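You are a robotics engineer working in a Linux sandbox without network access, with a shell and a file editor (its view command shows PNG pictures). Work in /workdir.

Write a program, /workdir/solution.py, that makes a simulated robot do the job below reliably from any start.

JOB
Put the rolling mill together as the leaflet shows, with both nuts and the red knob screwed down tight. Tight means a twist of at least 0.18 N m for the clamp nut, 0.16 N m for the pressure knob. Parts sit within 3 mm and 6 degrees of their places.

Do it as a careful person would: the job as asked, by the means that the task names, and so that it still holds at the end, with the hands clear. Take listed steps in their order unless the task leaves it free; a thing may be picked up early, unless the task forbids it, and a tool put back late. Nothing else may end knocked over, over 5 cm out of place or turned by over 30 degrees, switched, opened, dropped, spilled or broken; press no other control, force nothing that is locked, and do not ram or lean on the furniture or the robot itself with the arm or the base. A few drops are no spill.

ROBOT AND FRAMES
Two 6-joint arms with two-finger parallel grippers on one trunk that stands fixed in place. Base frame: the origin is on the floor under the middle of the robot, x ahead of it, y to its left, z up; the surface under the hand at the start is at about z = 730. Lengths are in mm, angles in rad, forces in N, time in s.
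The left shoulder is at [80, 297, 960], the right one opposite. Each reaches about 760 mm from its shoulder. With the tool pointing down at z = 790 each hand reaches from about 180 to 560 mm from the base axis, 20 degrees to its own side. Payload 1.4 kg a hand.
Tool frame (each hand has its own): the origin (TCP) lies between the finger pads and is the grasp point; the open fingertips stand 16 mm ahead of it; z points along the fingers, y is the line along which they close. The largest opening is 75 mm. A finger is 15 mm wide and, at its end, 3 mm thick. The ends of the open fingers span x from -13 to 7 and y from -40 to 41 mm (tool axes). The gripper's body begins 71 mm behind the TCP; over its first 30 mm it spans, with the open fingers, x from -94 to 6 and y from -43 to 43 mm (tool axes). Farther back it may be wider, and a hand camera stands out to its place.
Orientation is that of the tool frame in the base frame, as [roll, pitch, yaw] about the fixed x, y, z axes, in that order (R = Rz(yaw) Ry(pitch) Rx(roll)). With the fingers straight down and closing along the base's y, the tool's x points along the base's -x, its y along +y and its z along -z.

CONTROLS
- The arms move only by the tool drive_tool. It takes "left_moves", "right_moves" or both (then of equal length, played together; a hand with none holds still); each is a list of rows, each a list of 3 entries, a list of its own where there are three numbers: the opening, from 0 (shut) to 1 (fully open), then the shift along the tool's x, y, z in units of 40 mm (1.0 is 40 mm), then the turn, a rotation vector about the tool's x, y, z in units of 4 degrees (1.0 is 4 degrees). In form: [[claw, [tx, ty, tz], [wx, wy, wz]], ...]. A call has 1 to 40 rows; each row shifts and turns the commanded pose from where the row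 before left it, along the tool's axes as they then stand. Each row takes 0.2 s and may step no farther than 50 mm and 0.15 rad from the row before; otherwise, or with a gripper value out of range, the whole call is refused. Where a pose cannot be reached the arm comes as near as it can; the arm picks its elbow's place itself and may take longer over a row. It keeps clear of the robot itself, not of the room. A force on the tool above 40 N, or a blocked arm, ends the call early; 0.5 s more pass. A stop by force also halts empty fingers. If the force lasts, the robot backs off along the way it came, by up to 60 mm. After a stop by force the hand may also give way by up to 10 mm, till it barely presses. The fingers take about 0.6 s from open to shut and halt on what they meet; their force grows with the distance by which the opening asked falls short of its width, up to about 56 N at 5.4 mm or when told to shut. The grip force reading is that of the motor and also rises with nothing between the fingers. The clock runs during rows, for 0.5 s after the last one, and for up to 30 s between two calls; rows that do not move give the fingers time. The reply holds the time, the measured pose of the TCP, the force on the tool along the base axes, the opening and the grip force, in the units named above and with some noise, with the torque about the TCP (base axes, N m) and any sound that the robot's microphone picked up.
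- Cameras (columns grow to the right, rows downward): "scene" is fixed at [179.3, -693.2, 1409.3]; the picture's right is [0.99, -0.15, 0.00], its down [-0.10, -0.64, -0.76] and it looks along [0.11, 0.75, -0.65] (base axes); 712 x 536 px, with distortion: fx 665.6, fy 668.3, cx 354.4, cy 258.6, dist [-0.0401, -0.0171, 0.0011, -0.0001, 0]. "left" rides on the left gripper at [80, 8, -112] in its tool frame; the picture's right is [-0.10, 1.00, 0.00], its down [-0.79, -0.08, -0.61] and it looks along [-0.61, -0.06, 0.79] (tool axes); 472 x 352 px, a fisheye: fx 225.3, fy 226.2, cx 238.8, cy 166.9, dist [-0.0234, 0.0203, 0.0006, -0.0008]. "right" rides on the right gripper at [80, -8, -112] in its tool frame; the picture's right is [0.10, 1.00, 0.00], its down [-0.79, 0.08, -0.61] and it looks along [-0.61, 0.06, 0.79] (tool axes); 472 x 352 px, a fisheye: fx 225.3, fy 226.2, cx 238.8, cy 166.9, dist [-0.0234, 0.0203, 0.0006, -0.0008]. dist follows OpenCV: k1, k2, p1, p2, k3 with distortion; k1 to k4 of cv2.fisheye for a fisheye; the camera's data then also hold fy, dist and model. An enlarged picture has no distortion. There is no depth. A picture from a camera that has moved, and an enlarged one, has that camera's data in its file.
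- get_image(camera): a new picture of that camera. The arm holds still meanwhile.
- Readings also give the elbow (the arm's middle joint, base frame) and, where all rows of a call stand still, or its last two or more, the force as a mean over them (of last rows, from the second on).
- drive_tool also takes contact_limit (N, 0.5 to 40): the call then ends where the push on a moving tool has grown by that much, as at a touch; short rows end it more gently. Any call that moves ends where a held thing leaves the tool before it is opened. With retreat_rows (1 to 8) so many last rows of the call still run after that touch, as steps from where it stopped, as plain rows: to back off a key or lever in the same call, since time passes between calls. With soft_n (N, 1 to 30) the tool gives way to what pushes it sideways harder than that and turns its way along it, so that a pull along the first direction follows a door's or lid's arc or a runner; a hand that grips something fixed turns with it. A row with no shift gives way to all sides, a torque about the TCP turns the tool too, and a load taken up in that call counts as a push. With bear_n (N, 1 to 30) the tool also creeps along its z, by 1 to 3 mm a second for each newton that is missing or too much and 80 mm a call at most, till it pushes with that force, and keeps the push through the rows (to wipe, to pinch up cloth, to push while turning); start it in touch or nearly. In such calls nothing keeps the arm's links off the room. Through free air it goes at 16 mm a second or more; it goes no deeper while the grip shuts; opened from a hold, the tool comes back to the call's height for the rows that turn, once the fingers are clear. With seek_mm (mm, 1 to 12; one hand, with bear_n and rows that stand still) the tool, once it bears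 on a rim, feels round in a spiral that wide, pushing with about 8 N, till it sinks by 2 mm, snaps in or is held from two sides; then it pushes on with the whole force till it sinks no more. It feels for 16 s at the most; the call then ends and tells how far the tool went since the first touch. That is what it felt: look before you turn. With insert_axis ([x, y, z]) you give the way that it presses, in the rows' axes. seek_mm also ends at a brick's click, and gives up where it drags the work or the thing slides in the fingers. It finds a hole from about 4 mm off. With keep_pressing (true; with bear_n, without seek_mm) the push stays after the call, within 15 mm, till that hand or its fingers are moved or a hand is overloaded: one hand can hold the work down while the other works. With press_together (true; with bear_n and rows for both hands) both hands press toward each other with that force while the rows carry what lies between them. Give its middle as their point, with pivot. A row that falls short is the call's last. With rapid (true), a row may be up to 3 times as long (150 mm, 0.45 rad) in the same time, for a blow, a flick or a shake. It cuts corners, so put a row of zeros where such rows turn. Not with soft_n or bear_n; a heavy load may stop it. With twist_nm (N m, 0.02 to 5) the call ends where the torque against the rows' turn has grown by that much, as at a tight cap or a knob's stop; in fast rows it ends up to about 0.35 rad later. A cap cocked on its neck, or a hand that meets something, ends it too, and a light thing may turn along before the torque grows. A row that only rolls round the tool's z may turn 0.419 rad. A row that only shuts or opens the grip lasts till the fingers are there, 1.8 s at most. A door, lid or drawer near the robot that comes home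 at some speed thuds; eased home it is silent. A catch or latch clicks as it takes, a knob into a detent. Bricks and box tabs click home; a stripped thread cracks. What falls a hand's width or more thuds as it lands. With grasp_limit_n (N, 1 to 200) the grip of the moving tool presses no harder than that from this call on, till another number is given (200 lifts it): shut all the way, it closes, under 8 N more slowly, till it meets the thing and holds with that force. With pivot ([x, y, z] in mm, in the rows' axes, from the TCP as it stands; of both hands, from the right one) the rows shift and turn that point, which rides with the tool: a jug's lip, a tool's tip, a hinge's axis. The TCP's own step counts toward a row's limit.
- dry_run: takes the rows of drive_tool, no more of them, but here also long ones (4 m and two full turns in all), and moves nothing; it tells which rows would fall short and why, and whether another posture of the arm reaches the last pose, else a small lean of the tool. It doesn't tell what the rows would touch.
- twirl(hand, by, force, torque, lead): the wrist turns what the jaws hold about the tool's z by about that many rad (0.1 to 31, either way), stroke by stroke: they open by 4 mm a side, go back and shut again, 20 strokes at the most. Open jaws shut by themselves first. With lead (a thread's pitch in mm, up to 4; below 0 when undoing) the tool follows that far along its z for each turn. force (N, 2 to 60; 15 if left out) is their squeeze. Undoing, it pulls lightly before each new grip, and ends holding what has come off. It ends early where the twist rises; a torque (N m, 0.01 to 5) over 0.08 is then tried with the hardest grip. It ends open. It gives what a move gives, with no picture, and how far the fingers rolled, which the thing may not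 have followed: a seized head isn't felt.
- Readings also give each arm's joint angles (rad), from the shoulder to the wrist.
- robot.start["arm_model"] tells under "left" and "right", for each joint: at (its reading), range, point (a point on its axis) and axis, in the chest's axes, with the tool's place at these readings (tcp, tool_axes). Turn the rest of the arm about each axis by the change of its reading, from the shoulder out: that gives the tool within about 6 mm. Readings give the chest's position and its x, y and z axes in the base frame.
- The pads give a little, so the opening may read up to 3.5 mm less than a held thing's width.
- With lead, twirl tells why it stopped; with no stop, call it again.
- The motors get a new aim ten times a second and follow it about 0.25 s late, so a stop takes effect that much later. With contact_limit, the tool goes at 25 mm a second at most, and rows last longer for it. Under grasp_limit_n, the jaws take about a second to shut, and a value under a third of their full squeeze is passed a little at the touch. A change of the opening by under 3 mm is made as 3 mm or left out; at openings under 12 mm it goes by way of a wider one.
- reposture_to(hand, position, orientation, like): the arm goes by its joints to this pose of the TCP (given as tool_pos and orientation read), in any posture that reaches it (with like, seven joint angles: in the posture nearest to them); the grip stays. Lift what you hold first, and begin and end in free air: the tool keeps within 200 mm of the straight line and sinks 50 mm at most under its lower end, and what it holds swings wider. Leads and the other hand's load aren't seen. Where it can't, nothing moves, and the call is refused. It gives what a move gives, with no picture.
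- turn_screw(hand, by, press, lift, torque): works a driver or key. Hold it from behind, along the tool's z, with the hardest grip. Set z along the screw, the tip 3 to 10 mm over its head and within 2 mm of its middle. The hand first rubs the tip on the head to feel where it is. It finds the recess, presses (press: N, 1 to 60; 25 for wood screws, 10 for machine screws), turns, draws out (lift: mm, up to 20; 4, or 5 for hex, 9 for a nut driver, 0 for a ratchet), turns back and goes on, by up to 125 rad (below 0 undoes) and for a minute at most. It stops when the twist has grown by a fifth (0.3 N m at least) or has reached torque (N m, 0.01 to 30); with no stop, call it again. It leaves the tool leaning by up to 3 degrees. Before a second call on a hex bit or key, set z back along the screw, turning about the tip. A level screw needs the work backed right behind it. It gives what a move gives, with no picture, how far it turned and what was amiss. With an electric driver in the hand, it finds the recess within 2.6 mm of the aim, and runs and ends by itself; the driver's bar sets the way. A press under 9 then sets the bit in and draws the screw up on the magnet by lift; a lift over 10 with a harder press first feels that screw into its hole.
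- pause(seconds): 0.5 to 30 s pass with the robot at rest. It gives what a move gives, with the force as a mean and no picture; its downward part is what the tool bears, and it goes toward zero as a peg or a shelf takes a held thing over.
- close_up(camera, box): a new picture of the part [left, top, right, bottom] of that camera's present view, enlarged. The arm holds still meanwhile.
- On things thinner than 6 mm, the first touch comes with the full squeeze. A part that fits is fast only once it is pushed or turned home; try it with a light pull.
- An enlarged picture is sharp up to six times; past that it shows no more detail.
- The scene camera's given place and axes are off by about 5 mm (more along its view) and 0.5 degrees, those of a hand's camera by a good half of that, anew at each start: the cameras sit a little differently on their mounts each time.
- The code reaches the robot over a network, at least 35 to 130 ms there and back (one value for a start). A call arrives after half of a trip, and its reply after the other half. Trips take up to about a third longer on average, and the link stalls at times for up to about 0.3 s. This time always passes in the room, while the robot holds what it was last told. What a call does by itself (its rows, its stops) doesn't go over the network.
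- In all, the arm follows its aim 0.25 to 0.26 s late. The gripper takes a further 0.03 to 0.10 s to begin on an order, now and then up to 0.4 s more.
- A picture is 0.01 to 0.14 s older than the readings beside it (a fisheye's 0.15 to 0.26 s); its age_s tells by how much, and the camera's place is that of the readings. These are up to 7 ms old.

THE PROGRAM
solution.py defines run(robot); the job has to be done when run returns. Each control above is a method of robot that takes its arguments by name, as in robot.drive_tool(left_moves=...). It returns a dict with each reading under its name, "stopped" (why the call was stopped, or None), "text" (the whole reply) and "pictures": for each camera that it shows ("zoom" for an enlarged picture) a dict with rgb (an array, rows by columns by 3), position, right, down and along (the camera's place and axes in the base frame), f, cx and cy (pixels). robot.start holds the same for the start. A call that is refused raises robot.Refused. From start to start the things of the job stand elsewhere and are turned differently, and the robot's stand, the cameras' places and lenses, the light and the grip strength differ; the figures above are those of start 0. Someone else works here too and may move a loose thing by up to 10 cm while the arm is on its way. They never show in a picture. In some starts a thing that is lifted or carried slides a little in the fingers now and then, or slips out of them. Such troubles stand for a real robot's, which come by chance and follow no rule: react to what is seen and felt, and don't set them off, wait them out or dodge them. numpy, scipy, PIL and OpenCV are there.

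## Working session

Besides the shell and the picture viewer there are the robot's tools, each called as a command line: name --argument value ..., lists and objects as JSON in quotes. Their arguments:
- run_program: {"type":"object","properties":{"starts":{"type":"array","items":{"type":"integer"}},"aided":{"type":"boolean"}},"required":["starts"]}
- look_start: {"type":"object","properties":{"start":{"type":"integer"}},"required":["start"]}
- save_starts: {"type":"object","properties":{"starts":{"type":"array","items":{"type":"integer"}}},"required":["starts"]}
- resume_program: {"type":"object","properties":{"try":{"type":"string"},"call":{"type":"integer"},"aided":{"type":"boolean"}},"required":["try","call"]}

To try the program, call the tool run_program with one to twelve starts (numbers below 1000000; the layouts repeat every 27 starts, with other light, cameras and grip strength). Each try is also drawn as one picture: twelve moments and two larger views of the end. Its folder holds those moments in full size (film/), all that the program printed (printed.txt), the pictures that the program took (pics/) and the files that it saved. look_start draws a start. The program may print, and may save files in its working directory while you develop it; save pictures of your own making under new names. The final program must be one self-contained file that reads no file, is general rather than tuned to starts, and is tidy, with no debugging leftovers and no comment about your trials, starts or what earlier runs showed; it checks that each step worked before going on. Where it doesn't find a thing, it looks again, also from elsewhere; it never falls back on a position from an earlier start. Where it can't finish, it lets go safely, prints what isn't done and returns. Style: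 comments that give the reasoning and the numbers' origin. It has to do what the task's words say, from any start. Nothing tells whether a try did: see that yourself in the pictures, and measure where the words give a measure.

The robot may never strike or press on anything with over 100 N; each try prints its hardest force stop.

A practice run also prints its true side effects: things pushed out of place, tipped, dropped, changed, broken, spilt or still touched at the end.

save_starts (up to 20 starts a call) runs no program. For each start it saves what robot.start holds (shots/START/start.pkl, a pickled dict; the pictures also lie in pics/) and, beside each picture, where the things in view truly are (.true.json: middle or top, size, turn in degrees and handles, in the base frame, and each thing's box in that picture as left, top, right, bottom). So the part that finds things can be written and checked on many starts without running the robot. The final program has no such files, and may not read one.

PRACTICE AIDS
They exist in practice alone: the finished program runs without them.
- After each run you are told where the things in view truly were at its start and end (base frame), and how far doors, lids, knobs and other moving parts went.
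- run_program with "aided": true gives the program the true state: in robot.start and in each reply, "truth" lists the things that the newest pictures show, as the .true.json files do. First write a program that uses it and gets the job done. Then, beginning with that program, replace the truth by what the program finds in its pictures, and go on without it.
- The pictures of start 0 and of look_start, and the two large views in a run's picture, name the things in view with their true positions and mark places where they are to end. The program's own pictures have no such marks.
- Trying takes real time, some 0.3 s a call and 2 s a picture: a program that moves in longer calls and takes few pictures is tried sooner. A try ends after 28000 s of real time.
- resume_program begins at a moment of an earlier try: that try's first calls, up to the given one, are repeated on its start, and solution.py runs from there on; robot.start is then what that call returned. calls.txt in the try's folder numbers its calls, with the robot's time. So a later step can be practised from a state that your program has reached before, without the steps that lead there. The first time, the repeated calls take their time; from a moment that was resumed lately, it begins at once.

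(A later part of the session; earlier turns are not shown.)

```bash
cd /workdir && cat src/c_parts.py src/d_robot.py
```

```text
# ----------------------------------------------------------------------------------------------
# The kit, measured from close-up pictures.  Each part is drawn as it sits in the finished mill:
# x toward the back, y along the rollers toward the hand wheel, z up.
# ----------------------------------------------------------------------------------------------

BOTH = (-1, 1)


def frame_shape():
    """Origin on the mat, midway between the four posts."""
    pieces = [box(-69.7, 49.3, -91.5, 59.5, 0, 12)]
    for sy in BOTH:
        pieces.append(box(-13.5, 13.5, sy * 35.1, sy * 52.9, 12, 40))
        post = np.vstack([box(13.5, 28.9, 35.1, 52.9, 12, 119.3), box(15.3, 27.1, 36.9, 51.1, 12, 122)])
        pieces += [post * [sx, sy, 1] for sx in BOTH]
        pieces.append(lathe([(2.95, 122), (2.95, 146.7), (2, 147.8)], at=(-sy * 21.25, sy * 44, 0), sides=18))
    pieces += walls(-60.3, -37.7, -11.3, 11.3, 12, 28.2, 3.9) + walls(-30.7, 30.7, -90.8, -53.3, 12, 20.2, 2.9)
    label = np.array([[-61.9, -74.9, 12], [-47.8, -74.9, 12], [-47.8, -34.8, 12], [-61.9, -34.8, 12]])
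    return Shape(pieces, [(label, Z)], step=2.5)


def block_shape(height):
    """H-shaped from above, with a U groove whose centre is 6.8 mm under the top."""
    top = height / 2
    groove = [(6.25 * math.sin(a), top - 6.8 - 6.25 * math.cos(a)) for a in np.radians(np.arange(0, 91, 18))]
    groove += [(6.25, top - 2), (8.2, top)]
    pieces = [box(-13, 13, -12.05, 12.05, -top, groove[0][1])]
    for s in BOTH:
        pieces += [prism([(s * a[0], a[1]), (s * b[0], b[1]), (s * 13, a[1]), (s * 13, b[1])], -12.05, 12.05)
                   for a, b in zip(groove, groove[1:])]
        pieces += [box(s * 13, s * 17.9, sy * 9.45, sy * 12.05, -top, top) for sy in BOTH]
    return Shape(pieces, step=1.2)


def roller_shape(long_ends):
    pieces = [lathe([(16.6, -30.3), (17, -29.9), (17, 29.9), (16.6, 30.3)], 1)]
    pieces += [lathe([(6, s * 30.3), (6, s * 57.2)], 1, sides=18) for s in BOTH]
    pieces += [lathe([(5, s * 57.2), (5, s * 77.9), (3.5, s * 79.7)], 1, sides=18) for s in long_ends]
    return Shape(pieces, step=2)


def yoke_shape():
    pieces = [box(-12.9, 12.9, -54, 54, -1.3, 13)]
    for s in BOTH:
        pieces += [box(-17.9, 17.9, s * 54, s * 56.6, -13, 13), box(-12.9, 12.9, s * 35.6, s * 54, -13, -1.3)]
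    return Shape(pieces, step=2)


def gear_shape():
    tooth = prism([(14.6, -1.55), (14.6, 1.55), (18.6, -0.78), (18.6, 0.78)], -7.05, 7.05)
    pieces = [lathe([(15.1, -7.05), (15.1, 7.05)], 1, sides=22)] + [tooth @ rot_y(k * 360 / 22).T for k in range(22)]
    return Shape(pieces, [circle(6.25, s * 7.05 * Y, s * Y) for s in BOTH], step=2.4)


def guard_shape():
    pieces = [box(-25.9, 25.9, -14, 14, 48, 50.7), box(-25.9, 25.9, -14, -11.6, -50.7, 48)]
    return Shape(pieces + [box(s * 25.9, s * 23.5, -11.6, 14, -50.7, 48) for s in BOTH], step=2.5)


def wheel_shape():
    pieces = [lathe([(34.1, -5.1), (35.4, -3), (35.4, 3), (34.1, 5.1)], 1, sides=36)]
    pieces += [lathe([(11, s * 5.1), (11, s * 9.9)], 1) for s in BOTH]
    return Shape(pieces, [circle(5.35, s * 9.9 * Y, s * Y) for s in BOTH], step=2)


def rest_shape():
    peg = np.vstack([box(-5.9, 5.9, -5.9, 5.9, -30.5, 21.9), box(-4.9, 4.9, -4.9, 4.9, -32, 21.9)])
    lips = [box(-16.9, 16.9, s * 27.9, s * 25.5, 26.3, 32.2) for s in BOTH]
    return Shape([peg, box(-16.9, 16.9, -27.9, 27.9, 21.9, 26.3)] + lips, step=2)


def bridge_shape():
    holes = [circle(6.3, 5 * Z, Z)] + [circle(4.3, (-s * 21.25, s * 44, 5), Z) for s in BOTH]
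    return Shape([box(-29, 29, -53, 53, -5, 5)], holes, step=2)


def nut_shape():
    pieces = [lathe([(11.13, -3.44), (12.09, -2.48), (12.09, 6.63), (11.13, 7.59)]), lathe([(7.49, -7.59), (7.49, -3.44)])]
    return Shape(pieces, [circle(3.7, s * 7.59 * Z, s * Z) for s in BOTH], step=1.2)


def knob_shape():
    return Shape([lathe([(16, 11.7), (18, 13.7), (18, 24.85), (15.35, 26.55)], sides=8),
                  lathe([(6.05, -10.4), (6.05, 11.7)], sides=18), lathe([(9, -14.55), (9, -10.4)], sides=18),
                  lathe([(3.75, -26.75), (4.95, -25.55), (4.95, -14.55)], sides=18)])


HALF_TURN = rot_z(180)


class Kind:
    """A sort of part.  downs are the ways it can lie, spans (direction, width) the ways it can be gripped;
    a flip about z, or any turn about an axis, may leave it looking the same."""

    def __init__(self, name, shape, colour, grams, downs, spans, flip=True, axis=None, steady=9):
        self.steady = steady
        self.name, self.shape, self.colour, self.grams, self.spans, self.axis = name, shape, colour, grams, spans, axis
        self.flips = [np.eye(3), HALF_TURN] if flip else [np.eye(3)]
        spins = [np.eye(3)] if axis is None else [rot(axis * a) for a in np.radians(range(0, 360, 15))]
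        self.twins = np.array([pose(flip @ spin) for flip in self.flips for spin in spins])
        self.rests = [self.resting(swing(down, -Z)) for down in downs]

    def resting(self, R, at=(0, 0, 0)):
        """The pose with this orientation whose lowest point is level with a place."""
        return pose(R, np.asarray(at) - Z * (self.shape.hull @ R[2]).min())

    def nearest(self, T, reference):
        """Of the poses that look the same as T, the one that is turned least from the reference."""
        R = nearest_rotation(reference[:3, :3])
        options = [T[:3, :3] @ F for F in self.flips]
        if self.axis is not None:
            options = [swing(R @ self.axis, option @ self.axis) @ R for option in options]
        return pose(max(options, key=lambda option: (option * R).sum()), T[:3, 3])

    def gap(self, T, reference):
        return gap(self.nearest(T, reference), reference)

    def period(self, rest):
        """Degrees of turn about the upright after which a lying part looks the same."""
        return next(p for p in (1, 180, 360) if self.gap(pose(rot_z(p)) @ rest, rest)[1] < 0.1 or p == 360)

    def lies(self):
        """Every way of lying on a level top, in steps that move no corner by more than 5 mm."""
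        found = []
        for rest in self.rests:
            period = self.period(rest)
            steps = math.ceil(math.radians(period) * self.shape.radius / 5)
            found += [pose(rot_z(period * k / steps)) @ rest for k in range(steps)]
        return found


def block_kind(name, height, grams):
    return Kind(name, block_shape(height), 'yellow', grams, (-Z, Z, Y, X), [(Y, 24.1), (X, 35.8), (Z, height)])


SHORT_BLOCK, TALL_BLOCK = block_kind('short bearing block', 19, 125), block_kind('tall bearing block', 34, 210)
PLAIN_ROLLER = Kind('plain roller', roller_shape(BOTH), 'grey', 560, [-Z], [(X, 34)], axis=Y)
DIMPLED_ROLLER = Kind('dimpled roller', roller_shape([-1]), 'dark', 570, [-Z], [(X, 34)], flip=False, axis=Y)
YOKE = Kind('pressure yoke', yoke_shape(), 'grey', 480, (-Z, Z, X), [(X, 25.8), (Z, 26)])
GEAR = Kind('steel gear', gear_shape(), 'grey', 100, (-Z, Y), [(X, 37.2), (Y, 14.1)], axis=Y)
GUARD = Kind('gear guard', guard_shape(), 'yellow', 60, (-Z, -Y, Y, X, Z), [(X, 51.8), (Y, 28)], flip=False)
WHEEL = Kind('hand wheel', wheel_shape(), 'dark', 150, (Y, -Z), [(X, 70.8), (Y, 10.2)], axis=Y, steady=1)
REST = Kind('feed rest', rest_shape(), 'grey', 130, (-Z, Z, (1, 0, -0.22), (0, 1, -0.43)), [(Y, 55.8), (X, 33.8)])
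BRIDGE = Kind('bridge plate', bridge_shape(), 'green', 480, [-Z], [(X, 58)])
NUT = Kind('clamp nut', nut_shape(), 'grey', 40, (-Z, Z, X, (1, 0, 1), (1, 0, -1)), [(X, 24.2), (Z, 15.2)],
           flip=False, axis=Z, steady=3)
KNOB = Kind('pressure knob', knob_shape(), 'red', 60, ((0.883, 0.366, -0.293), Z), [(X, 36)], flip=False, axis=Z)
# The middle of the head that is turned, and the squeeze (N) under which the pads slip on it at about 0.5 N m.
NUT.head, NUT.squeeze, KNOB.head, KNOB.squeeze = 3.0, 200, 19.5, 200
NUT.pitch, KNOB.pitch, TURNS = 1.0, 1.5, 6.2      # mm a turn, and turns from where a thread catches to where it is tight


class Seat:
    """A part's place, and the way out of it as offsets (mm); the part goes in by that way backward.
    slide is how far it may be left to sink in its guides where the hand cannot follow it down."""

    def __init__(self, kind, place, way, slide=0, twist=None):
        self.kind, self.T, self.way, self.slide, self.twist = kind, pose(p=place), np.array(way, float), slide, twist
        self.part = None


def leaflet_steps():
    """The seats in the leaflet's order.  Heights add up from the frame's sills (40) and the parts' sizes;
    each way passes 7 mm clear of where the part enters its guides, and ends clear of the studs (148)."""
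    def up(*heights):
        return [h * Z for h in heights]

    return [
        *(Seat(SHORT_BLOCK, (0, s * 44, 49.5), up(89, 124), slide=24) for s in BOTH),
        Seat(PLAIN_ROLLER, (0, 0, 52), up(26, 94, 124), slide=12),
        *(Seat(TALL_BLOCK, (0, s * 44, 76), up(70, 105), slide=12) for s in BOTH),
        Seat(DIMPLED_ROLLER, (0, 0, 86), up(26, 60, 90), slide=6),
        Seat(YOKE, (0, 0, 106), up(36, 70)),
        *(Seat(GEAR, (0, -64.5, z), [(0, -29, 0), (0, -42, 40)]) for z in (52, 86)),
        Seat(GUARD, (0, -72, 62.7), [(0, 0, 14), (0, -34, 14), (0, -45, 35)]),
        Seat(WHEEL, (0, 68, 52), [(0, 29, 0), (0, 42, 40)]),
        Seat(REST, (-49, 0, 42.7), [(0, 0, 24), (-20, 0, 49)]),
        Seat(BRIDGE, (0, 0, 127), up(33, 58)),
        *(Seat(NUT, (-s * 21.25, s * 44, 146), up(16, 41), twist=0.18) for s in BOTH),
        Seat(KNOB, (0, 0, 156), up(10, 45), twist=0.16)]


KIT = [seat.kind for seat in leaflet_steps()]


# ----------------------------------------------------------------------------------------------
# The arms.  Joints are [yaw, shoulder, elbow, wrist pitch, wrist swing, roll]; lengths and limits
# are those of robot.start["arm_model"].
# ----------------------------------------------------------------------------------------------

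LIMITS = np.array([[-2.0, -1.536, 0.35, -1.536, -1.536, -2.059], [2.0, 2.059, 3.054, 1.536, 1.536, 2.059]])
UPPER_ARM, FOREARM, FOREARM_BEND, WRIST_LINK = 264.0, math.hypot(245, 60), math.atan2(60, 245), 74.1
WRIST_TO_TCP = np.array([44, 0, 166.3])
DOWN = np.diag([-1.0, 1.0, -1.0])
FULL_OPENING = 75.0
# How far each moving joint trails its command (rad), measured by driving it to and fro.
FRICTION = np.array([7.5, 21.5, 16.5, 11.5, 11, 12]) * 1e-3
# The middle of that band lies this far from the command when the hand is empty.
EMPTY_SAG = np.array([0, -1.5, -3.5, 0, 0, 0]) * 1e-3
# Newton metres that bend each joint by a radian: they give the sag under a load.
SPRING = np.array([80, 80, 80, 10, 10, 10])


def turns_about(axis, angle):
    R = np.zeros(np.shape(angle) + (3, 3))
    i, j = (axis + 1) % 3, (axis + 2) % 3
    R[..., axis, axis] = 1
    R[..., i, i] = R[..., j, j] = np.cos(angle)
    R[..., j, i], R[..., i, j] = np.sin(angle), -np.sin(angle)
    return R


def forward(q, side):
    """Tool poses for joint angles (one set or many), and the elbow, wrist pitch axis and wrist."""
    yaw, shoulder, elbow, pitch, sway, roll = np.moveaxis(np.asarray(q), -1, 0)
    fore, tilt = shoulder + elbow - FOREARM_BEND, shoulder + elbow + pitch - np.pi
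    out = np.cumsum([20 + UPPER_ARM * np.sin(shoulder), FOREARM * np.sin(fore), -WRIST_LINK * np.sin(tilt)], 0)
    up = np.cumsum([960 + UPPER_ARM * np.cos(shoulder), FOREARM * np.cos(fore), -WRIST_LINK * np.cos(tilt)], 0)
    places = np.stack([60 + out * np.cos(yaw), 300 * side + out * np.sin(yaw), up], -1)
    T = np.zeros(np.shape(yaw) + (4, 4))
    T[..., :3, :3] = turns_about(2, yaw) @ turns_about(1, tilt) @ turns_about(0, sway) @ turns_about(2, roll) @ DOWN
    T[..., :3, 3], T[..., 3, 3] = places[2] + T[..., :3, :3] @ WRIST_TO_TCP, 1
    return T, places


def backward(T, side):
    """Joint angles, elbow up, for tool poses (one or many); where the arm is too short, the elbow is past its limit."""
    wrist = T[..., :3, 3] - T[..., :3, :3] @ WRIST_TO_TCP - [60, 300 * side, 960]
    yaw = np.arctan2(wrist[..., 1], wrist[..., 0])
    M = turns_about(2, -yaw) @ T[..., :3, :3] @ DOWN
    tilt = np.arctan2(M[..., 0, 2], M[..., 2, 2])
    out = np.hypot(wrist[..., 0], wrist[..., 1]) - 20 + WRIST_LINK * np.sin(tilt)
    up = wrist[..., 2] + WRIST_LINK * np.cos(tilt)
    bend = np.arccos(np.clip((out ** 2 + up ** 2 - UPPER_ARM ** 2 - FOREARM ** 2) / (2 * UPPER_ARM * FOREARM), -1, 1))
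    shoulder = np.arctan2(out, up) - np.arctan2(FOREARM * np.sin(bend), UPPER_ARM + FOREARM * np.cos(bend))
    pitch = (tilt - shoulder - bend - FOREARM_BEND) % (2 * np.pi) - np.pi
    return np.stack([yaw, shoulder, bend + FOREARM_BEND, pitch, -np.arcsin(np.clip(M[..., 1, 2], -1, 1)),
                     np.arctan2(M[..., 1, 0], M[..., 1, 1])], -1)


def joint_room(q):
    """Least distance (rad) of any joint from its limits."""
    return np.minimum(q - LIMITS[0], LIMITS[1] - q).min(-1)


# ----------------------------------------------------------------------------------------------
# The gripper, in its tool frame, measured from close-up pictures.  A finger is a wedge; each row
# below is a cut through it: z, least x, most x, inner face and back (from the middle of the pad).
# ----------------------------------------------------------------------------------------------

FINGER_CUTS = np.array([(16, -3, 4.9, -0.3, 2.3), (14.7, -5.3, 6.5, -0.2, 2.8), (-5, -23.2, 6.5, 0.7, 5.8),
                        (-18, -34.5, 6.5, 1.3, 9.4), (-30, -44.7, 6.5, 1.8, 14.7), (-45, -62.7, 6.5, 2.5, 21),
                        (-55, -94, 6.5, 3, 24.2), (-63, -94, 6.5, 3.3, 24.2)])
GRIPPER_BODY = Shape([box(-94, 6, -43, 43, -101, -71), box(-90, 8, -38, 38, -71, -62)], step=50)


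def finger_pieces(side, opening=0.0):
    cuts = [box(x0, x1, side * (y0 + opening / 2), side * (y1 + opening / 2), z, z) for z, x0, x1, y0, y1 in FINGER_CUTS]
    return [np.vstack(cuts[:3])] + [np.vstack(cuts[k:k + 2]) for k in range(2, len(cuts) - 1)]


def finger_cut(z):
    return [np.interp(z, FINGER_CUTS[::-1, 0], FINGER_CUTS[::-1, k]) for k in range(1, 5)]


def gripper_skin():
    """Balls (x, y, z, radius, side of the finger they move with) that cover the gripper and its camera."""
    balls = []
    for z in np.r_[16, 14.7, 11:-20:-4, -24:-63:-6.5]:
        x0, x1, y0, y1 = finger_cut(z)
        across = np.linspace(x0, x1, 2 + int((x1 - x0) / (4 if z > -20 else 7)))
        rim = [(x, y) for x in across for y in (y0, y1)] + [(x, (y0 + y1) / 2) for x in (x0, x1) if y1 - y0 > 8]
        balls += [(x, s * y, z, 0, s) for x, y in rim for s in BOTH]
    balls += [(x, y, -66, 6, 0) for x in np.linspace(-87, 2, 9) for y in np.linspace(-36, 36, 7)]
    balls += [(x, y, -87, 14, 0) for x in np.linspace(-82, -6, 5) for y in (-31, -10, 10, 31)]
    balls += [(-44, 0, z, 33, 0) for z in (-115, -135, -155)]
    balls += [(x, 0, -122, 10, 0) for x in np.arange(-5, 70, 12)] + [(84, y, -118, 22, 0) for y in (-7, 7)]
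    return np.array(balls, float)


FINGERS = {side: Shape(finger_pieces(side), step=50) for side in BOTH}
SKIN = gripper_skin()


def gripper_balls(opening):
    return SKIN[:, :3] + np.outer(SKIN[:, 4], Y * opening / 2), SKIN[:, 3]


class Setback(Exception):
    """Something did not go as planned; the step is thought over and tried again."""


class Arm:
    """One arm with its camera.  Poses are in the mill's frame, joint angles are as the motors read them."""

    def __init__(self, robot, name):
        self.robot, self.name, self.side = robot, name, 1 if name == 'left' else -1
        self.note(robot.start)
        self.aim, self.aim_known = self.reading, True       # rows build on the commanded pose
        self.lens = robot.start['pictures'][name]
        self.given_mount = inv(self.reading) @ camera_pose(self.lens)
        self.base, self.offsets, self.mount = np.eye(4), np.zeros(6), self.given_mount
        self.asked_opening, self.sag = FULL_OPENING, EMPTY_SAG
        self.held, self.way_out, self.partner = None, [], None

    def note(self, reply):
        roll, pitch, yaw = reply[self.name + '_orientation']
        self.reading = pose(rot(Z * yaw) @ rot(Y * pitch) @ rot(X * roll), reply[self.name + '_tool_pos'])
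        self.q = backward(self.reading, self.side)
        self.opening, self.reply = reply[self.name + '_width'], reply

    def tool(self, q=None):
        return self.base @ forward((self.q if q is None else q) + self.offsets, self.side)[0]

    def reach(self, T):
        return backward(inv(self.base) @ T, self.side) - self.offsets

    def link_balls(self, q):
        """Centres and radii of balls that cover the upper arm, the forearm and the wrist."""
        elbow, pitch, wrist = forward(q + self.offsets, self.side)[1]
        shoulder = np.array([60, 300 * self.side, 960])
        back = unit((wrist - shoulder) * [1, 1, 0])
        back -= (back @ (pitch - wrist)) * (pitch - wrist) / WRIST_LINK ** 2
        centres = np.vstack([np.linspace(shoulder, elbow, 5)[1:], np.linspace(elbow, pitch, 7)[1:],
                             wrist + np.outer([0, 45], unit(back))])
        return apply(self.base, centres), np.array([50, 50, 50, 65, 60, 50, 45, 45, 45, 48, 40, 38])

    def own_clearance(self, q, centres, radii):
        """Gap between balls on the hand and the 65 mm round the arm's foot and upper arm that the robot keeps them out of."""
        shoulder = np.array([60, 300 * self.side, 960])
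        spine = [*np.linspace(shoulder - 100 * Z, shoulder, 4), *np.linspace(shoulder, forward(q, self.side)[1][0], 8)]
        return (cdist(centres, apply(self.base, np.array(spine))).min(1) - radii).min() - 65

    # -- moving

    def drive(self, commands, **options):
        """Sends joint commands, one for each 0.2 s.  The robot rounds rows to two decimals; so does this."""
        rows = []
        for goal in forward(np.array(commands), self.side)[0]:
            distance, angle = gap(self.aim, goal)
            for left in range(max(1, math.ceil(distance / 48), math.ceil(angle / 8.2)), 0, -1):
                step = inv(self.aim) @ between(self.aim, goal, 1 / left)
                shift, turn = np.round(step[:3, 3] / 40, 2), np.round(np.degrees(rotvec(step[:3, :3])) / 4, 2)
                self.aim = self.aim @ pose(rot(np.radians(4 * turn)), 40 * shift)
                rows.append([self.asked_opening / FULL_OPENING, shift.tolist(), turn.tolist()])
        for first in range(0, len(rows), 40):
            self.note(self.robot.drive_tool(**{self.name + '_moves': rows[first:first + 40]}, **options))
            if self.reply['stopped'] or 'out of reach' in self.reply['text']:
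                # A call that is cut short leaves both arms' commands near their readings, but not just on them.
                for arm in (self.partner, self):
                    arm.note(self.reply)
                    arm.aim, arm.aim_known = arm.reading, False
                raise Setback(f'the {self.name} arm was stopped: {self.reply["stopped"] or "out of reach"}')

    def regain_aim(self):
        """In free air: a move to a pose given outright makes the commanded pose known again."""
        if not self.aim_known:
            self.partner.drive([self.partner.q])            # so it is no matter whether its command is reset as well
            T = forward(np.clip(self.q + self.lead(self.q), LIMITS[0] + 0.02, LIMITS[1] - 0.02), self.side)[0]
            angles = [math.atan2(T[2, 1], T[2, 2]), -math.asin(T[2, 0]), math.atan2(T[1, 0], T[0, 0])]
            self.note(self.robot.reposture_to(hand=self.name, position=T[:3, 3].tolist(), orientation=angles,
                                              like=self.reply[self.name + '_joint angles']))
            self.aim, self.aim_known = T, True

    def follow(self, path, rest=3, **options):
        """Runs along joint angles; each joint's command leads by what its friction holds it back.

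        The wrist takes about a second to catch up, so some rows of rest follow before anything is looked at."""
        path = np.vstack([self.q, path])
        k = np.arange(1, len(path))
        trend = path[np.minimum(k + 1, len(path) - 1)] - path[np.maximum(k - 3, 0)]
        commands = path[1:] + [self.lead(q) for q in path[1:]] + FRICTION * np.clip(trend / 0.004, -1, 1)
        self.drive(np.clip([*commands, *[commands[-1]] * rest], LIMITS[0] + 0.005, LIMITS[1] - 0.005), **options)

    def twist(self, path, torque):
        """Runs along joint angles with a turning thing in the hand; True if that stopped it with this torque."""
        try:
            self.follow(path, 0, twist_nm=torque)
        except Setback as stop:
            if 'torque grew' not in str(stop):
                raise
        return bool(self.reply['stopped'])

    def line(self, goal, step=8.0, partly=False):
        """Joint angles along the straight way to a tool pose, step mm (or step / 3 degrees) apart."""
        start = self.tool()
        distance, angle = gap(start, goal)
        n = max(2, math.ceil(max(distance, 3 * angle) / step))
        path = np.vstack([self.q, self.reach(np.array([between(start, goal, k / n) for k in range(1, n + 1)]))])
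        possible = np.cumprod((joint_room(path[1:]) > -0.02) & (abs(np.diff(path, axis=0)).max(1) < 0.5)).sum()
        if possible < n and not partly:
            raise Setback(f'the {self.name} arm cannot follow a straight line there')
        return path[1:possible + 1] if possible else path[:1]

    def glide(self, goal, step=8.0, rest=3):
        self.follow(self.line(goal, step), rest)

    def settle(self, goal, swings=6, size=1.8):
        """Comes to rest within about 1 mm of a pose, where plain moves stick up to 10 mm off.

        The joints swing about the goal with fading strokes, so friction cannot hold them to one side.
        What error stays is sag, and is allowed for from then on."""
        q = self.shake(goal, swings, size)
        note('SAG', self.name, self.held and self.held.kind.name, (q * 1000).round().tolist(), ((self.lead(q) + q - self.q) * 1000).round(1).tolist())
        self.sag = np.clip(self.sag + (0.7 if joint_distance(q, self.q) > 5 else 0.3) * (q - self.q), -0.03, 0.03)

    def shake(self, goal, swings=5, size=1.8):
        q, n = self.line(goal)[-1], 4 * swings
        wave = np.r_[0, np.linspace(size, 0.7, n) * np.sin(np.arange(1, n + 1) * np.pi / 2), 0]
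        # Neighbouring joints swing against each other, which keeps the tool's own swing small.
        self.drive(q + self.lead(q) + np.outer(wave, FRICTION * [1, 1, -1, -1, -1, 1]))
        return q

    def jaws(self, opening, rows=4, **options):
        """Sets the opening (mm) with the arm at rest and its springs slack."""
        self.asked_opening = float(np.clip(opening, 0, FULL_OPENING))
        self.sag = EMPTY_SAG
        self.drive([self.q + self.sag] * rows, **options)

    def lead(self, q):
        """How far the command must lead the joints against their sag and the weight of what is held."""
        if self.held is None:
            return self.sag
        height = (self.tool(q + np.vstack([np.zeros(6), 1e-4 * np.eye(6)])) @ self.held.grip)[:, 2, 3]
        return self.sag + (height[1:] - height[0]) / 1e-4 * 9.81e-6 * self.held.kind.grams / SPRING

    # -- seeing

    def camera(self, q=None):
        return self.tool(q) @ self.mount

    def blockers(self, T=None):
        T = self.tool() if T is None else T
        return [(GRIPPER_BODY, T)] + [(FINGERS[s], T @ pose(p=Y * s * self.opening / 2)) for s in BOTH]

    def fisheye(self, points, q=None):
        """Where points fall in the camera's plain picture (its small distortion does not matter here)."""
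        x = apply(inv(self.camera(q)), points)
        sideways = norm(x[:, :2], axis=1, keepdims=True) + 1e-9
        return self.lens['f'] * np.arctan2(sideways, x[:, 2:]) * x[:, :2] / sideways + [self.lens['cx'], self.lens['cy']]

    def look(self, points, widest=300):
        """An enlarged picture that just holds the points."""
        pixels = self.fisheye(np.asarray(points))
        size = np.array(self.lens['rgb'].shape[1::-1])
        low, high = np.clip(pixels.min(0), 0, size - 1), np.clip(pixels.max(0), 0, size - 1)
        half = np.clip((high - low) / 2, 30, widest / 2)
        middle = np.clip((low + high) / 2, half, size - 1 - half)
        corners = np.r_[middle - half, middle + half].round().astype(int).tolist()
        picture = self.robot.close_up(camera=self.name, box=corners)['pictures']['zoom']
        view = View(picture)
        view.q, view.opening = backward(view.T @ inv(self.given_mount), self.side), self.opening
        self.q = view.q
        self.place_view(view)
        return view

    def place_view(self, view):
        """Gives a view the pose that the present calibration says it was taken from."""
        T = self.tool(view.q)
        view.T = T @ self.mount
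        view.blockers = [(GRIPPER_BODY, T)] + [(FINGERS[s], T @ pose(p=Y * s * view.opening / 2)) for s in BOTH]
```

```bash
cd /workdir && cat src/e_room.py src/g_shop.py
```

```text
# ----------------------------------------------------------------------------------------------
# What is in the way, and ways round it.
# ----------------------------------------------------------------------------------------------

TABLE_Z = -9.0                                    # the mat is 9 mm thick


def mat_shape():
    """The mat that the frame is fixed on, with its label and the wooden nests that the parts came in."""
    pieces = [box(-158, 154.8, -351.3, 325, TABLE_Z, 0), box(108.7, 137.3, -311.3, -282.7, 0, 13)]
    pieces += [box(x + s * 12.1, x + s * 15.9, 198, 249.6, 0, 8) for x in (-43.3, -111.2) for s in BOTH]
    for x, y, a, b, height, thick in ((112.7, 213, 29.1, 11.2, 7, 5.5), (112.4, 137.9, 13.7, 13.7, 15.5, 7.5),
                                      (48.8, -172, 20.5, 12.7, 4.3, 4.6), (48.8, -232, 20.5, 12.7, 4.3, 4.6),
                                      (51, -302, 32.9, 20.7, 5, 5.3)):
        pieces += walls(x - a, x + a, y - b, y + b, 0, height, thick)
    label = np.array([[-155, 243, 0], [-141, 243, 0], [-141, 315, 0], [-155, 315, 0]], float)
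    return Shape(pieces, [(label, Z), circle(6, (123, -297, 13), Z)], step=4)


MAT = mat_shape()
TABLE = Shape([box(-205, 600, -540, 590, -60, TABLE_Z)], step=500)
WALL = Shape([box(-900, 900, 585, 700, -800, 900)], step=900)
BENCH = Shape([box(-80, 162, -442, 442, 798, 862), box(-80, 0, -40, 40, 862, 2000)], step=900)
# An A3 card that leans back at 60 degrees; the origin is in the middle of its foot.
LEAFLET = Shape([prism([(0, 0), (148.5, 257), (151, 255.5), (3, 0)], -210, 210)], step=6)
# Millimetres that the hand travels, at most, for one radian of each joint.
LEVERS = np.array([520, 520, 420, 260, 200, 110])


class Obstacles:
    def __init__(self, things, balls=None):
        self.things = [(shape, inv(T)) for shape, T in things]
        corners = [apply(T, shape.hull) for shape, T in things]
        self.low, self.high = np.array([c.min(0) for c in corners]), np.array([c.max(0) for c in corners])
        self.balls = balls

    def clearance(self, centres, radii=0.0, cap=30.0):
        """Least gap (mm, up to cap) between a set of balls and the obstacles."""
        radii = np.broadcast_to(radii, len(centres))
        low, high = (centres - radii[:, None]).min(0), (centres + radii[:, None]).max(0)
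        apart = np.maximum(self.low - high, low - self.high).max(1)
        for k in np.argsort(apart):
            if apart[k] >= cap:
                break
            shape, back = self.things[k]
            local = apply(back, centres)
            near = np.maximum(shape.low - local, local - shape.high).max(1) - radii < cap
            if near.any():
                cap = min(cap, float((shape.distance(local[near]) - radii[near]).min()))
        if self.balls is not None:
            others, sizes = self.balls
            near = np.maximum(others - high, low - others).max(1) - sizes < cap
            if near.any():
                cap = min(cap, (cdist(centres, others[near]) - radii[:, None] - sizes[near]).min())
        return cap

    def arm_clearance(self, arm, q, opening, load=None, cap=30.0):
        """Least gap for the whole arm at joint angles q; load is points that ride in the tool frame."""
        T = arm.tool(q)
        centres, radii = gripper_balls(opening)
        cap = self.clearance(apply(T, centres), radii, cap)
        if q[2] > 1.9:                              # only a folded elbow brings the hand near the shoulder
            cap = min(cap, arm.own_clearance(q, apply(T, centres), radii))
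        if load is not None:
            cap = self.clearance(apply(T, load), cap=cap)
        return self.clearance(*arm.link_balls(q), cap)


def joint_distance(a, b):
    return norm((np.asarray(a) - b) * LEVERS, axis=-1)


def runway(arm, q, clearance, margin=24.0):
    """Joint angles along a straight run that leads from a cramped pose out into the open."""
    T, room = arm.tool(q), clearance(q)
    best = (room, [q])
    for way in (Z, -T[:3, 2], unit(1.01 * Z - T[:3, 2]), *(unit(Z + side) for side in (X, -X, Y, -Y))):
        path = [q]
        while best[0] < margin and len(path) < 16:
            path = path + [arm.reach(shifted(T, 8 * len(path) * way))]
            now = clearance(path[-1]) if joint_room(path[-1]) > 0.02 else -np.inf
            if now < min(room - 1, 8):
                break
            if now > best[0] + 1:
                best = (now, path)
    return best[1]


def find_way(start, goal, clearance, margin=24.0):
    """Corners of a free way through joint space: straight if that will do, else by two random trees."""
    ends = [(q, clearance(q) - 1.5) for q in (start, goal)]

    def free(a, b):
        length, done = joint_distance(a, b) + 1e-9, 0.0
        while done < length:
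            q = a + (b - a) * done / length
            # The margin shrinks near the ends, which may be close to things.
            spare = clearance(q) - min(margin, *(room + 0.15 * joint_distance(q, end) for end, room in ends))
            if spare < 0:
                return False
            done += 10 + 0.7 * spare
        return True

    if free(start, goal):
        return [start, goal]
    rng = np.random.default_rng(0)
    trees = [[[start]], [[goal]]]
    for turn in range(600):
        margin = min(margin, 38 - turn / 20)        # better a narrow way than none
        grown, other = trees[turn % 2], trees[1 - turn % 2]
        # Mostly draw near the direct way, and leaning toward a raised hand.
        spread = min(1.0, 0.25 + turn / 150)
        target = start + (goal - start) * rng.random() + spread * rng.normal([0, -0.5, 0, 0, 0, 0], 0.6)
        target = np.clip(target, LIMITS[0] + 0.05, LIMITS[1] - 0.05)
        branch = min(grown, key=lambda b: joint_distance(b[-1], target))
        tip = branch[-1] + (target - branch[-1]) * min(1, rng.uniform(50, 200) / joint_distance(branch[-1], target))
        if free(branch[-1], tip):
            grown.append(branch + [tip])
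            meet = min(other, key=lambda b: joint_distance(b[-1], tip))
            if free(tip, meet[-1]):
                way = (grown[-1] + meet[::-1])[::-1 if turn % 2 else 1]
                short = [0]
                while short[-1] < len(way) - 1:
                    i = short[-1]
                    short.append(next(j for j in range(len(way) - 1, i, -1) if j == i + 1 or free(way[i], way[j])))
                return [way[i] for i in short]
    raise Setback('no free way was found')


def paced(way, speed):
    """Joint angles along a way, at most speed mm a row, easing in and out of every corner."""
    path = []
    for a, b in zip(way, way[1:]):
        n = math.ceil(joint_distance(a, b) / speed) + 2
        pace = np.minimum(1, 0.4 * np.minimum(np.arange(n) + 1, n - np.arange(n)))
        path += list(a + np.outer(np.cumsum(pace) / pace.sum(), b - a))


# ----------------------------------------------------------------------------------------------
# The workplace: both arms, what is known to be where, and how to get a look at it.
# The world's origin is the mill frame's, so every sight of the frame also calibrates an arm.
# ----------------------------------------------------------------------------------------------

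OPEN_FINGERS = Shape(finger_pieces(1, FULL_OPENING) + finger_pieces(-1, FULL_OPENING))
# The middle of the band that a hand camera sees past its own fingers, in tool axes.
CLEAR_SIGHT = rot_y(-14) @ Z
# Hands travel above this, in case a part lies where none was seen.
LOW_THINGS = Shape([box(-205, 600, -540, 590, -60, 28)], step=500)


def calibrate(arm):
    """Joint offsets and base pose that best explain where the arm's camera saw the frame from."""
    q, seen = np.array([s[0] for s in arm.sightings]), [s[1] for s in arm.sightings]

    def base(x):
        return shifted(turned(arm.rough_base, rot(x[9:]), np.zeros(3)), x[6:9])

    def misfit(x):
        cameras = base(x) @ forward(q + x[:6], arm.side)[0] @ arm.mount
        # What the model leaves over is about 1 mm and 0.25 degrees.
        errors = np.array([offset(a, b) for a, b in zip(cameras, seen)]) / np.repeat([1.0, 0.0044], 3)
        return np.r_[errors.ravel(), x / [0.01, 0.02, 0.02, 0.04, 0.04, 0.05, 30, 30, 5, 0.008, 0.008, 0.08]]

    x = least_squares(misfit, arm.solution, loss='soft_l1', f_scale=2, x_scale='jac').x
    arm.solution, arm.offsets, arm.base, arm.usual_base = x, x[:6], base(x), base(x)


def sight_frame(view, expected, doubt):
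    """Match and pose of the frame, up to doubt mm off.  Its many parallel edges trap a fit, so that starts over often."""
    rng, best, steady = np.random.default_rng(0), (0.0, expected), 0
    for k in range(50):
        shove = rng.normal(size=6) * np.repeat([doubt / 3.5, doubt / 1200], 3) * min(k, 1)
        for T in slide_into_place(FRAME, nudged(best[1] if k % 3 else expected, shove), view, doubt, rolls=range(-6, 7, 2)):
            T = fit(FRAME, T, [view], stiffness(30, 8), (6, 5, 4, 3, 2, 1, 0.5))[0]
            match = edge_match(FRAME, T, view)[0]
            steady = 0 if match > best[0] + 0.02 else steady + (match > best[0] - 0.02)
            best = max(best, (match, T), key=lambda found: found[0])
        if best[0] > 0.5 and steady >= 2:
            break
    return best


def viewpoints(arm, target, distances, slant=20.0):
    """Joint angles from which the camera sees a point past the fingers, with the direction of each sight
    and a cost that favours the first distance, the given slant (degrees) and room in the joints."""
    sights = [rot_z(a) @ rot_y(t) for t in (8, 20, 32, 44, 56) for a in range(0, 360, 20)]
    axes = np.array([S @ DOWN @ rot_z(r) @ swing(CLEAR_SIGHT, Z) for S in sights for r in range(0, 360, 20)])
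    sight = axes @ CLEAR_SIGHT
    found = []
    for rank, distance in enumerate(distances):
        T = np.tile(np.eye(4), (len(axes), 1, 1))
        T[:, :3, :3], T[:, :3, 3] = axes, target - distance * sight - axes @ arm.mount[:3, 3]
        q = arm.reach(T)
        ok = joint_room(q) > 0.06
        cost = rank + abs(np.degrees(np.arccos(-sight[:, 2])) - slant) / 15 + 0.1 / np.maximum(joint_room(q), 0.06)
        found.append((q[ok], sight[ok], cost[ok]))
    return [np.concatenate(column) for column in zip(*found)]


class Part:
    """A part as it was last seen.  sure: from close by.  grip: its pose in the tool frame while it is held."""

    def __init__(self, kind, T, sure=False):
        self.kind, self.T, self.sure, self.grip, self.seat = kind, T, sure, None, None
        self.spin, self.lodged = np.eye(4), None

    def way_out(self):
        """Straight up, unless it got stuck on its way into a seat: then the rest of that way."""
        if self.lodged is None:
            return LIFT
        way = self.lodged.way + self.lodged.T[:3, 3] - self.T[:3, 3]
        return way[way @ unit(self.lodged.way[0]) > 3] if way[0] @ unit(self.lodged.way[0]) > 3 else LIFT

    def refit(self, view, T, prior, reach, tries=()):
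        """Its pose near T by a view, with match and edge length.  A round part's spin only matters for
        finding its teeth or lobes again, so it is kept apart from the pose that the hand goes by."""
        found, match, length = follow_up(view, self.kind.shape, T @ self.spin, prior, reach, [U @ self.spin for U in tries])
        note('fit', view, [(self.kind.shape, found)], match, length, offset(self.kind.nearest(found, T), T))
        T = self.kind.nearest(found, T)
        self.spin = inv(T) @ found
        return T, match, length


class Shop:
    def __init__(self, robot):
        self.robot = robot
        self.arms = left, right = Arm(robot, 'left'), Arm(robot, 'right')
        left.partner, right.partner = right, left
        self.parts, self.scenery, self.hunches = [], [], []

    def things(self, without=()):
        return self.scenery + [(p.kind.shape, p.T) for p in self.parts if p.grip is None and p not in without]

    def obstacles(self, arm, without=(), alone=False, extra=()):
        """All that the arm must keep off; alone leaves out the other arm, which can be moved away."""
        # Fingertips may come closer to the ground than to other things: its height is sure, and a touch is harmless.
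        things = [(shape, shifted(T, -2 * Z) if shape in (TABLE, MAT) else T) for shape, T in self.things(without)]
        things += [(BENCH, arm.base), *extra]
        if alone:
            return Obstacles(things)
        other = arm.partner
        centres, radii = other.link_balls(other.q)
        hand = apply(other.tool(), [(-44, 0, -70), (-10, 0, -10), (30, 0, -120), (84, 0, -118), (-44, 0, -130)])
        return Obstacles(things, (np.vstack([centres, hand]), np.r_[radii, 85, 52, 35, 32, 45]))

    def back_out(self, arm):
        """Leaves a cramped place by the way that was kept for that."""
        while arm.way_out:
            arm.follow(arm.line(arm.way_out.pop(0), 7, partly=True), 0 if arm.way_out else 3)

    def travel(self, arm, goal):
        """Moves an arm, and what it holds, to joint angles by a free way."""
        self.back_out(arm)
        arm.regain_aim()
        arm.base = arm.usual_base
        load = None if arm.held is None else apply(arm.held.grip, arm.held.kind.shape.skin)
        obstacles = self.obstacles(arm, extra=[(LOW_THINGS, HERE)])

        def clearance(q):
            return obstacles.arm_clearance(arm, q, arm.opening, load, cap=60)

        out, back = runway(arm, arm.q, clearance), runway(arm, goal, clearance)[::-1]
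        way = find_way(out[-1], back[0], clearance)
        arm.follow(np.vstack([*out[1:], paced(way, 45 if load is None else 32), *back[1:], goal]))

    def park(self, arm):
        """Folds an arm up over its own end of the bench."""
        home = np.array([0.25 * arm.side, -0.35, 1.35, 1.35, 0, 0])
        if joint_distance(arm.q, home) > 40:
            self.travel(arm, home)

    def go_see(self, arm, target, distances, slant=20.0, unlike=(), part=None):
        """Takes an arm to a good place for seeing a point; unlike lists sight directions to keep away from."""
        q, sight, cost = viewpoints(arm, target, distances, slant)
        cost += joint_distance(q, arm.q) / 500
        for direction in unlike:
            cost += 4 * np.exp(-np.arccos(np.clip(sight @ direction, -1, 1)) / 0.35)
        obstacles = self.obstacles(arm)
        blockers = [thing for thing in self.things([part]) if thing[0] not in (TABLE, MAT)] + [(BENCH, arm.base)]
        points = None if part is None else apply(part.T, part.kind.shape.skin[::len(part.kind.shape.skin) // 30])
        best = (np.inf, None)
        for k in np.argsort(cost)[:600]:
            if cost[k] >= best[0]:
                break
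            eye, hidden = arm.camera(q[k])[:3, 3], 0
            if points is not None:
                hidden = np.any([s.hides(apply(inv(T), eye), apply(inv(T), points)) for s, T in blockers], 0).mean()
            if cost[k] + 12 * hidden < best[0] and obstacles.arm_clearance(arm, q[k], arm.opening) >= 28:
                best = (cost[k] + 12 * hidden, k)
        if best[1] is None:
            raise Setback(f'the {arm.name} camera cannot get a sight there')
        self.travel(arm, q[best[1]])
        return sight[best[1]]

    # -- getting one's bearings

    def get_bearings(self):
        """Finds the frame, then each camera's place on its hand and each arm's true joint angles."""
        for arm in self.arms:
            arm.base = arm.usual_base = pose(p=[0, 0, -730 + TABLE_Z])
        # Until things have been seen, all the table is taken to be piled as high as the frame.
        self.scenery = [(Shape([box(170, 1000, -900, 900, -60, 150), box(590, 1000, -900, 900, 150, 260)], step=900), HERE)]
        for arm in self.arms[::-1]:
            self.park(arm)
        base = inv(self.find_frame()) @ self.arms[0].base
        unseen = Shape([box(-205, 260, -540, 590, TABLE_Z, 115), prism([(205, 0), (355, 265), (460, 0)], -290, 290)], step=900)
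        self.scenery = [(TABLE, HERE), (MAT, HERE), (WALL, HERE), (FRAME, HERE), (unseen, HERE)]
        for k, arm in enumerate(self.arms):
            for waiting in self.arms[k:]:
                waiting.base = waiting.usual_base = waiting.rough_base = base
            self.calibrate_arm(arm)
            self.park(arm)
            base = arm.base

    def find_frame(self):
        """The frame is the largest green thing; its edges tell it from the bridge plate and the leaflet."""
        for x, y in ((420, 60), (420, -160), (420, 280), (540, 60), (300, 60)):
            arm = self.arms[y < 0]
            target = np.array([x, y, 0.0])
            self.go_see(arm, target, (480, 420), slant=25)
            view = arm.look(target + box(-170, 170, -220, 220, 0, 0))
            red, green, blue = np.moveaxis(cv2.blur(view.rgb.astype(np.float32), (5, 5)) + 5, -1, 0)
            _, _, stats, middles = cv2.connectedComponentsWithStats((green > 1.1 * red).astype(np.uint8))
            best = (0.5, None)
            for k in 1 + np.argsort(-stats[1:, cv2.CC_STAT_AREA])[:3]:
                centre = view.on_level(middles[k], 35)
                if stats[k, cv2.CC_STAT_AREA] < 3000 * view.scale(centre) ** 2:
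                    continue
                tries = [fit(FRAME, T, [view], stiffness(20, 5), (5, 3, 2, 1))[0] for yaw in range(-40, 41, 4)
                         for T in slide_into_place(FRAME, pose(rot_z(yaw), centre - [0, 0, 35]), view, 45)]
                rough = max(tries, key=lambda T: edge_match(FRAME, T, view)[0], default=pose(p=centre))
                best = max(best, sight_frame(view, rough, 60), key=lambda found: found[0])
                if best[1] is not None:
                    break
            self.park(arm)
            if best[1] is not None:
                R = best[1][:3, :3]
                return pose(swing(R[:, 2], Z) @ R, best[1][:3, 3] * [1, 1, 0])
        raise Setback('the frame of the mill was not found')

    def calibrate_arm(self, arm):
        """Looks at the frame in eight postures as unlike each other as can be, and at its own fingers."""
        q, _, cost = viewpoints(arm, np.array([0, -10, 55]), (330, 390, 280), slant=25)
        obstacles, used, fingers = self.obstacles(arm), [], []
        arm.sightings, arm.solution = [], np.zeros(12)
        while len(arm.sightings) < 8:
            if len(used) == 16:
                raise Setback(f'the {arm.name} camera cannot make out the frame')
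            novelty = np.min([norm((q - u) * [2, 1, 1, 1, 1, 0.6], axis=1) for u in used], 0) if used else 0
            # The readings may be 3 cm off at first, hence the wide berth.
            k = next(k for k in np.argsort(0.1 * cost - novelty) if obstacles.arm_clearance(arm, q[k], 75, cap=50) >= 50)
            used.append(q[k])
            self.travel(arm, q[k])
            if len(fingers) < 4:
                view = arm.look(apply(arm.tool(), box(-30, 10, -62, 62, -45, 22)))
                view.T, view.blockers = arm.given_mount, [(GRIPPER_BODY, HERE)]
                fingers.append(view)
                guess = slide_into_place(OPEN_FINGERS, HERE, view, 7)[0] if len(fingers) == 1 else guess
                guess = fit(OPEN_FINGERS, guess, fingers, stiffness(3, 0.3), (3, 2, 1, 0.5), expected=HERE, limit=800)[0]
                arm.mount = inv(guess) @ arm.given_mount
            doubt = max(25, 70 - 15 * len(arm.sightings))
            view = arm.look(FRAME.hull + np.sign(FRAME.hull - FRAME.middle) * doubt / 3)
            match, T = sight_frame(view, HERE, doubt)
            note('cal', view, [(FRAME, T)], match, offset(T, HERE))
            if match > 0.5:
                arm.sightings.append((view.q, inv(T) @ view.T))
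                calibrate(arm)

    # -- finding parts

    def loose(self):
        return [part for part in self.parts if part.seat is None and part.grip is None]

    def unseated_kinds(self):
        kinds = list(KIT)
        for part in self.parts:
            if part not in self.loose():
                kinds.remove(part.kind)
        return kinds

    def landmarks(self, parts):
        return [thing for thing in self.scenery if thing[0] is LEAFLET] + [(part.kind.shape, part.T) for part in parts]

    def survey(self, slant=20):
        """Looks over the whole table with both cameras, and notes what was seen but not made out as hunches."""
        views = []
        for arm, rows in zip(self.arms, ((425, 255, 85), (-425, -255, -85))):
            self.park(arm.partner)
            for k, y in enumerate(rows):
                for x in (-100, 30, 160)[::-1 if k % 2 else 1]:
                    with contextlib.suppress(Setback):
                        self.go_see(arm, np.array([x, y, 0.0]), (380, 430, 330), slant)
                        views.append(arm.look(lathe([(145, 10)], at=(x, y, 0))))
                        register(views[-1])
        if not self.landmarks([]):
            self.scenery = [(TABLE, HERE), (MAT, HERE), (WALL, HERE), (FRAME, HERE), (LEAFLET, find_leaflet(views))]
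        seated = [part for part in self.parts if part.seat]
        self.parts = seated + [Part(guess.kind, grounded(guess.kind.shape, guess.T))
                               for guess in search(views, self.unseated_kinds(), self.landmarks(seated))]
        for view in views:
            weigh_pixels(view, self.landmarks(self.parts))
        self.hunches = [(colour, place) for colour in ('red', 'yellow', 'green', 'grey') for place in likely_places(views, colour)]
        return views

    def inspect(self, spot, radius, suspect=None):
        """Looks closely at a spot from two sides, and replaces what was believed to lie there by what does."""
        arms = sorted(self.arms, key=lambda arm: norm(apply(inv(arm.base), spot)[:2] - [60, 300 * arm.side]))
        region, views = lathe([(radius, -8), (0.7 * radius, 0.7 * radius)], at=spot, sides=8), []
        others = [part for part in self.parts if part is not suspect and part.grip is None]
        for arm in arms:
            sights = []
            with contextlib.suppress(Setback):
                self.park(arm.partner)
                while len(views) < 2:
                    sights.append(self.go_see(arm, spot, np.array([170, 220, 270, 330]) + 1.2 * radius, 28, sights, suspect))
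                    views.append(arm.look(region))
                    register(views[-1])
            if len(views) == 2:
                break
        if not views:
            raise Setback('no camera can get a sight of the place')
        settled = [part for part in others if part.seat or norm(part.T[:3, 3] - spot) > radius]
        for view in views:
            view.blockers += [(FRAME, HERE)] + self.landmarks([part for part in settled if part.seat])
        found = search(views, self.unseated_kinds(), self.landmarks(settled), lambda place: norm((place - spot)[:2]) < radius)
        found = [refine(guess, views) for guess in found if min(coverage(v, guess.kind.shape, guess.T) for v in views) > 0.6]
        # The smaller a part, the better its outline fits by chance: up to 0.6 for a nut, where a true one gets 0.75.
        found = winners([guess for guess in found if guess.match > 0.42 + 3.2 / guess.kind.shape.radius], self.unseated_kinds())
        found = [Part(guess.kind, grounded(guess.kind.shape, guess.T), sure=True) for guess in found]
        self.parts = [part for part in self.parts if part is not suspect and (
            part not in self.loose() or all(overlap(part, new) < 0.45 for new in found))] + found
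        self.hunches = [hunch for hunch in self.hunches if norm((hunch[1] - spot)[:2]) > 0.7 * radius]
        return views, found
```

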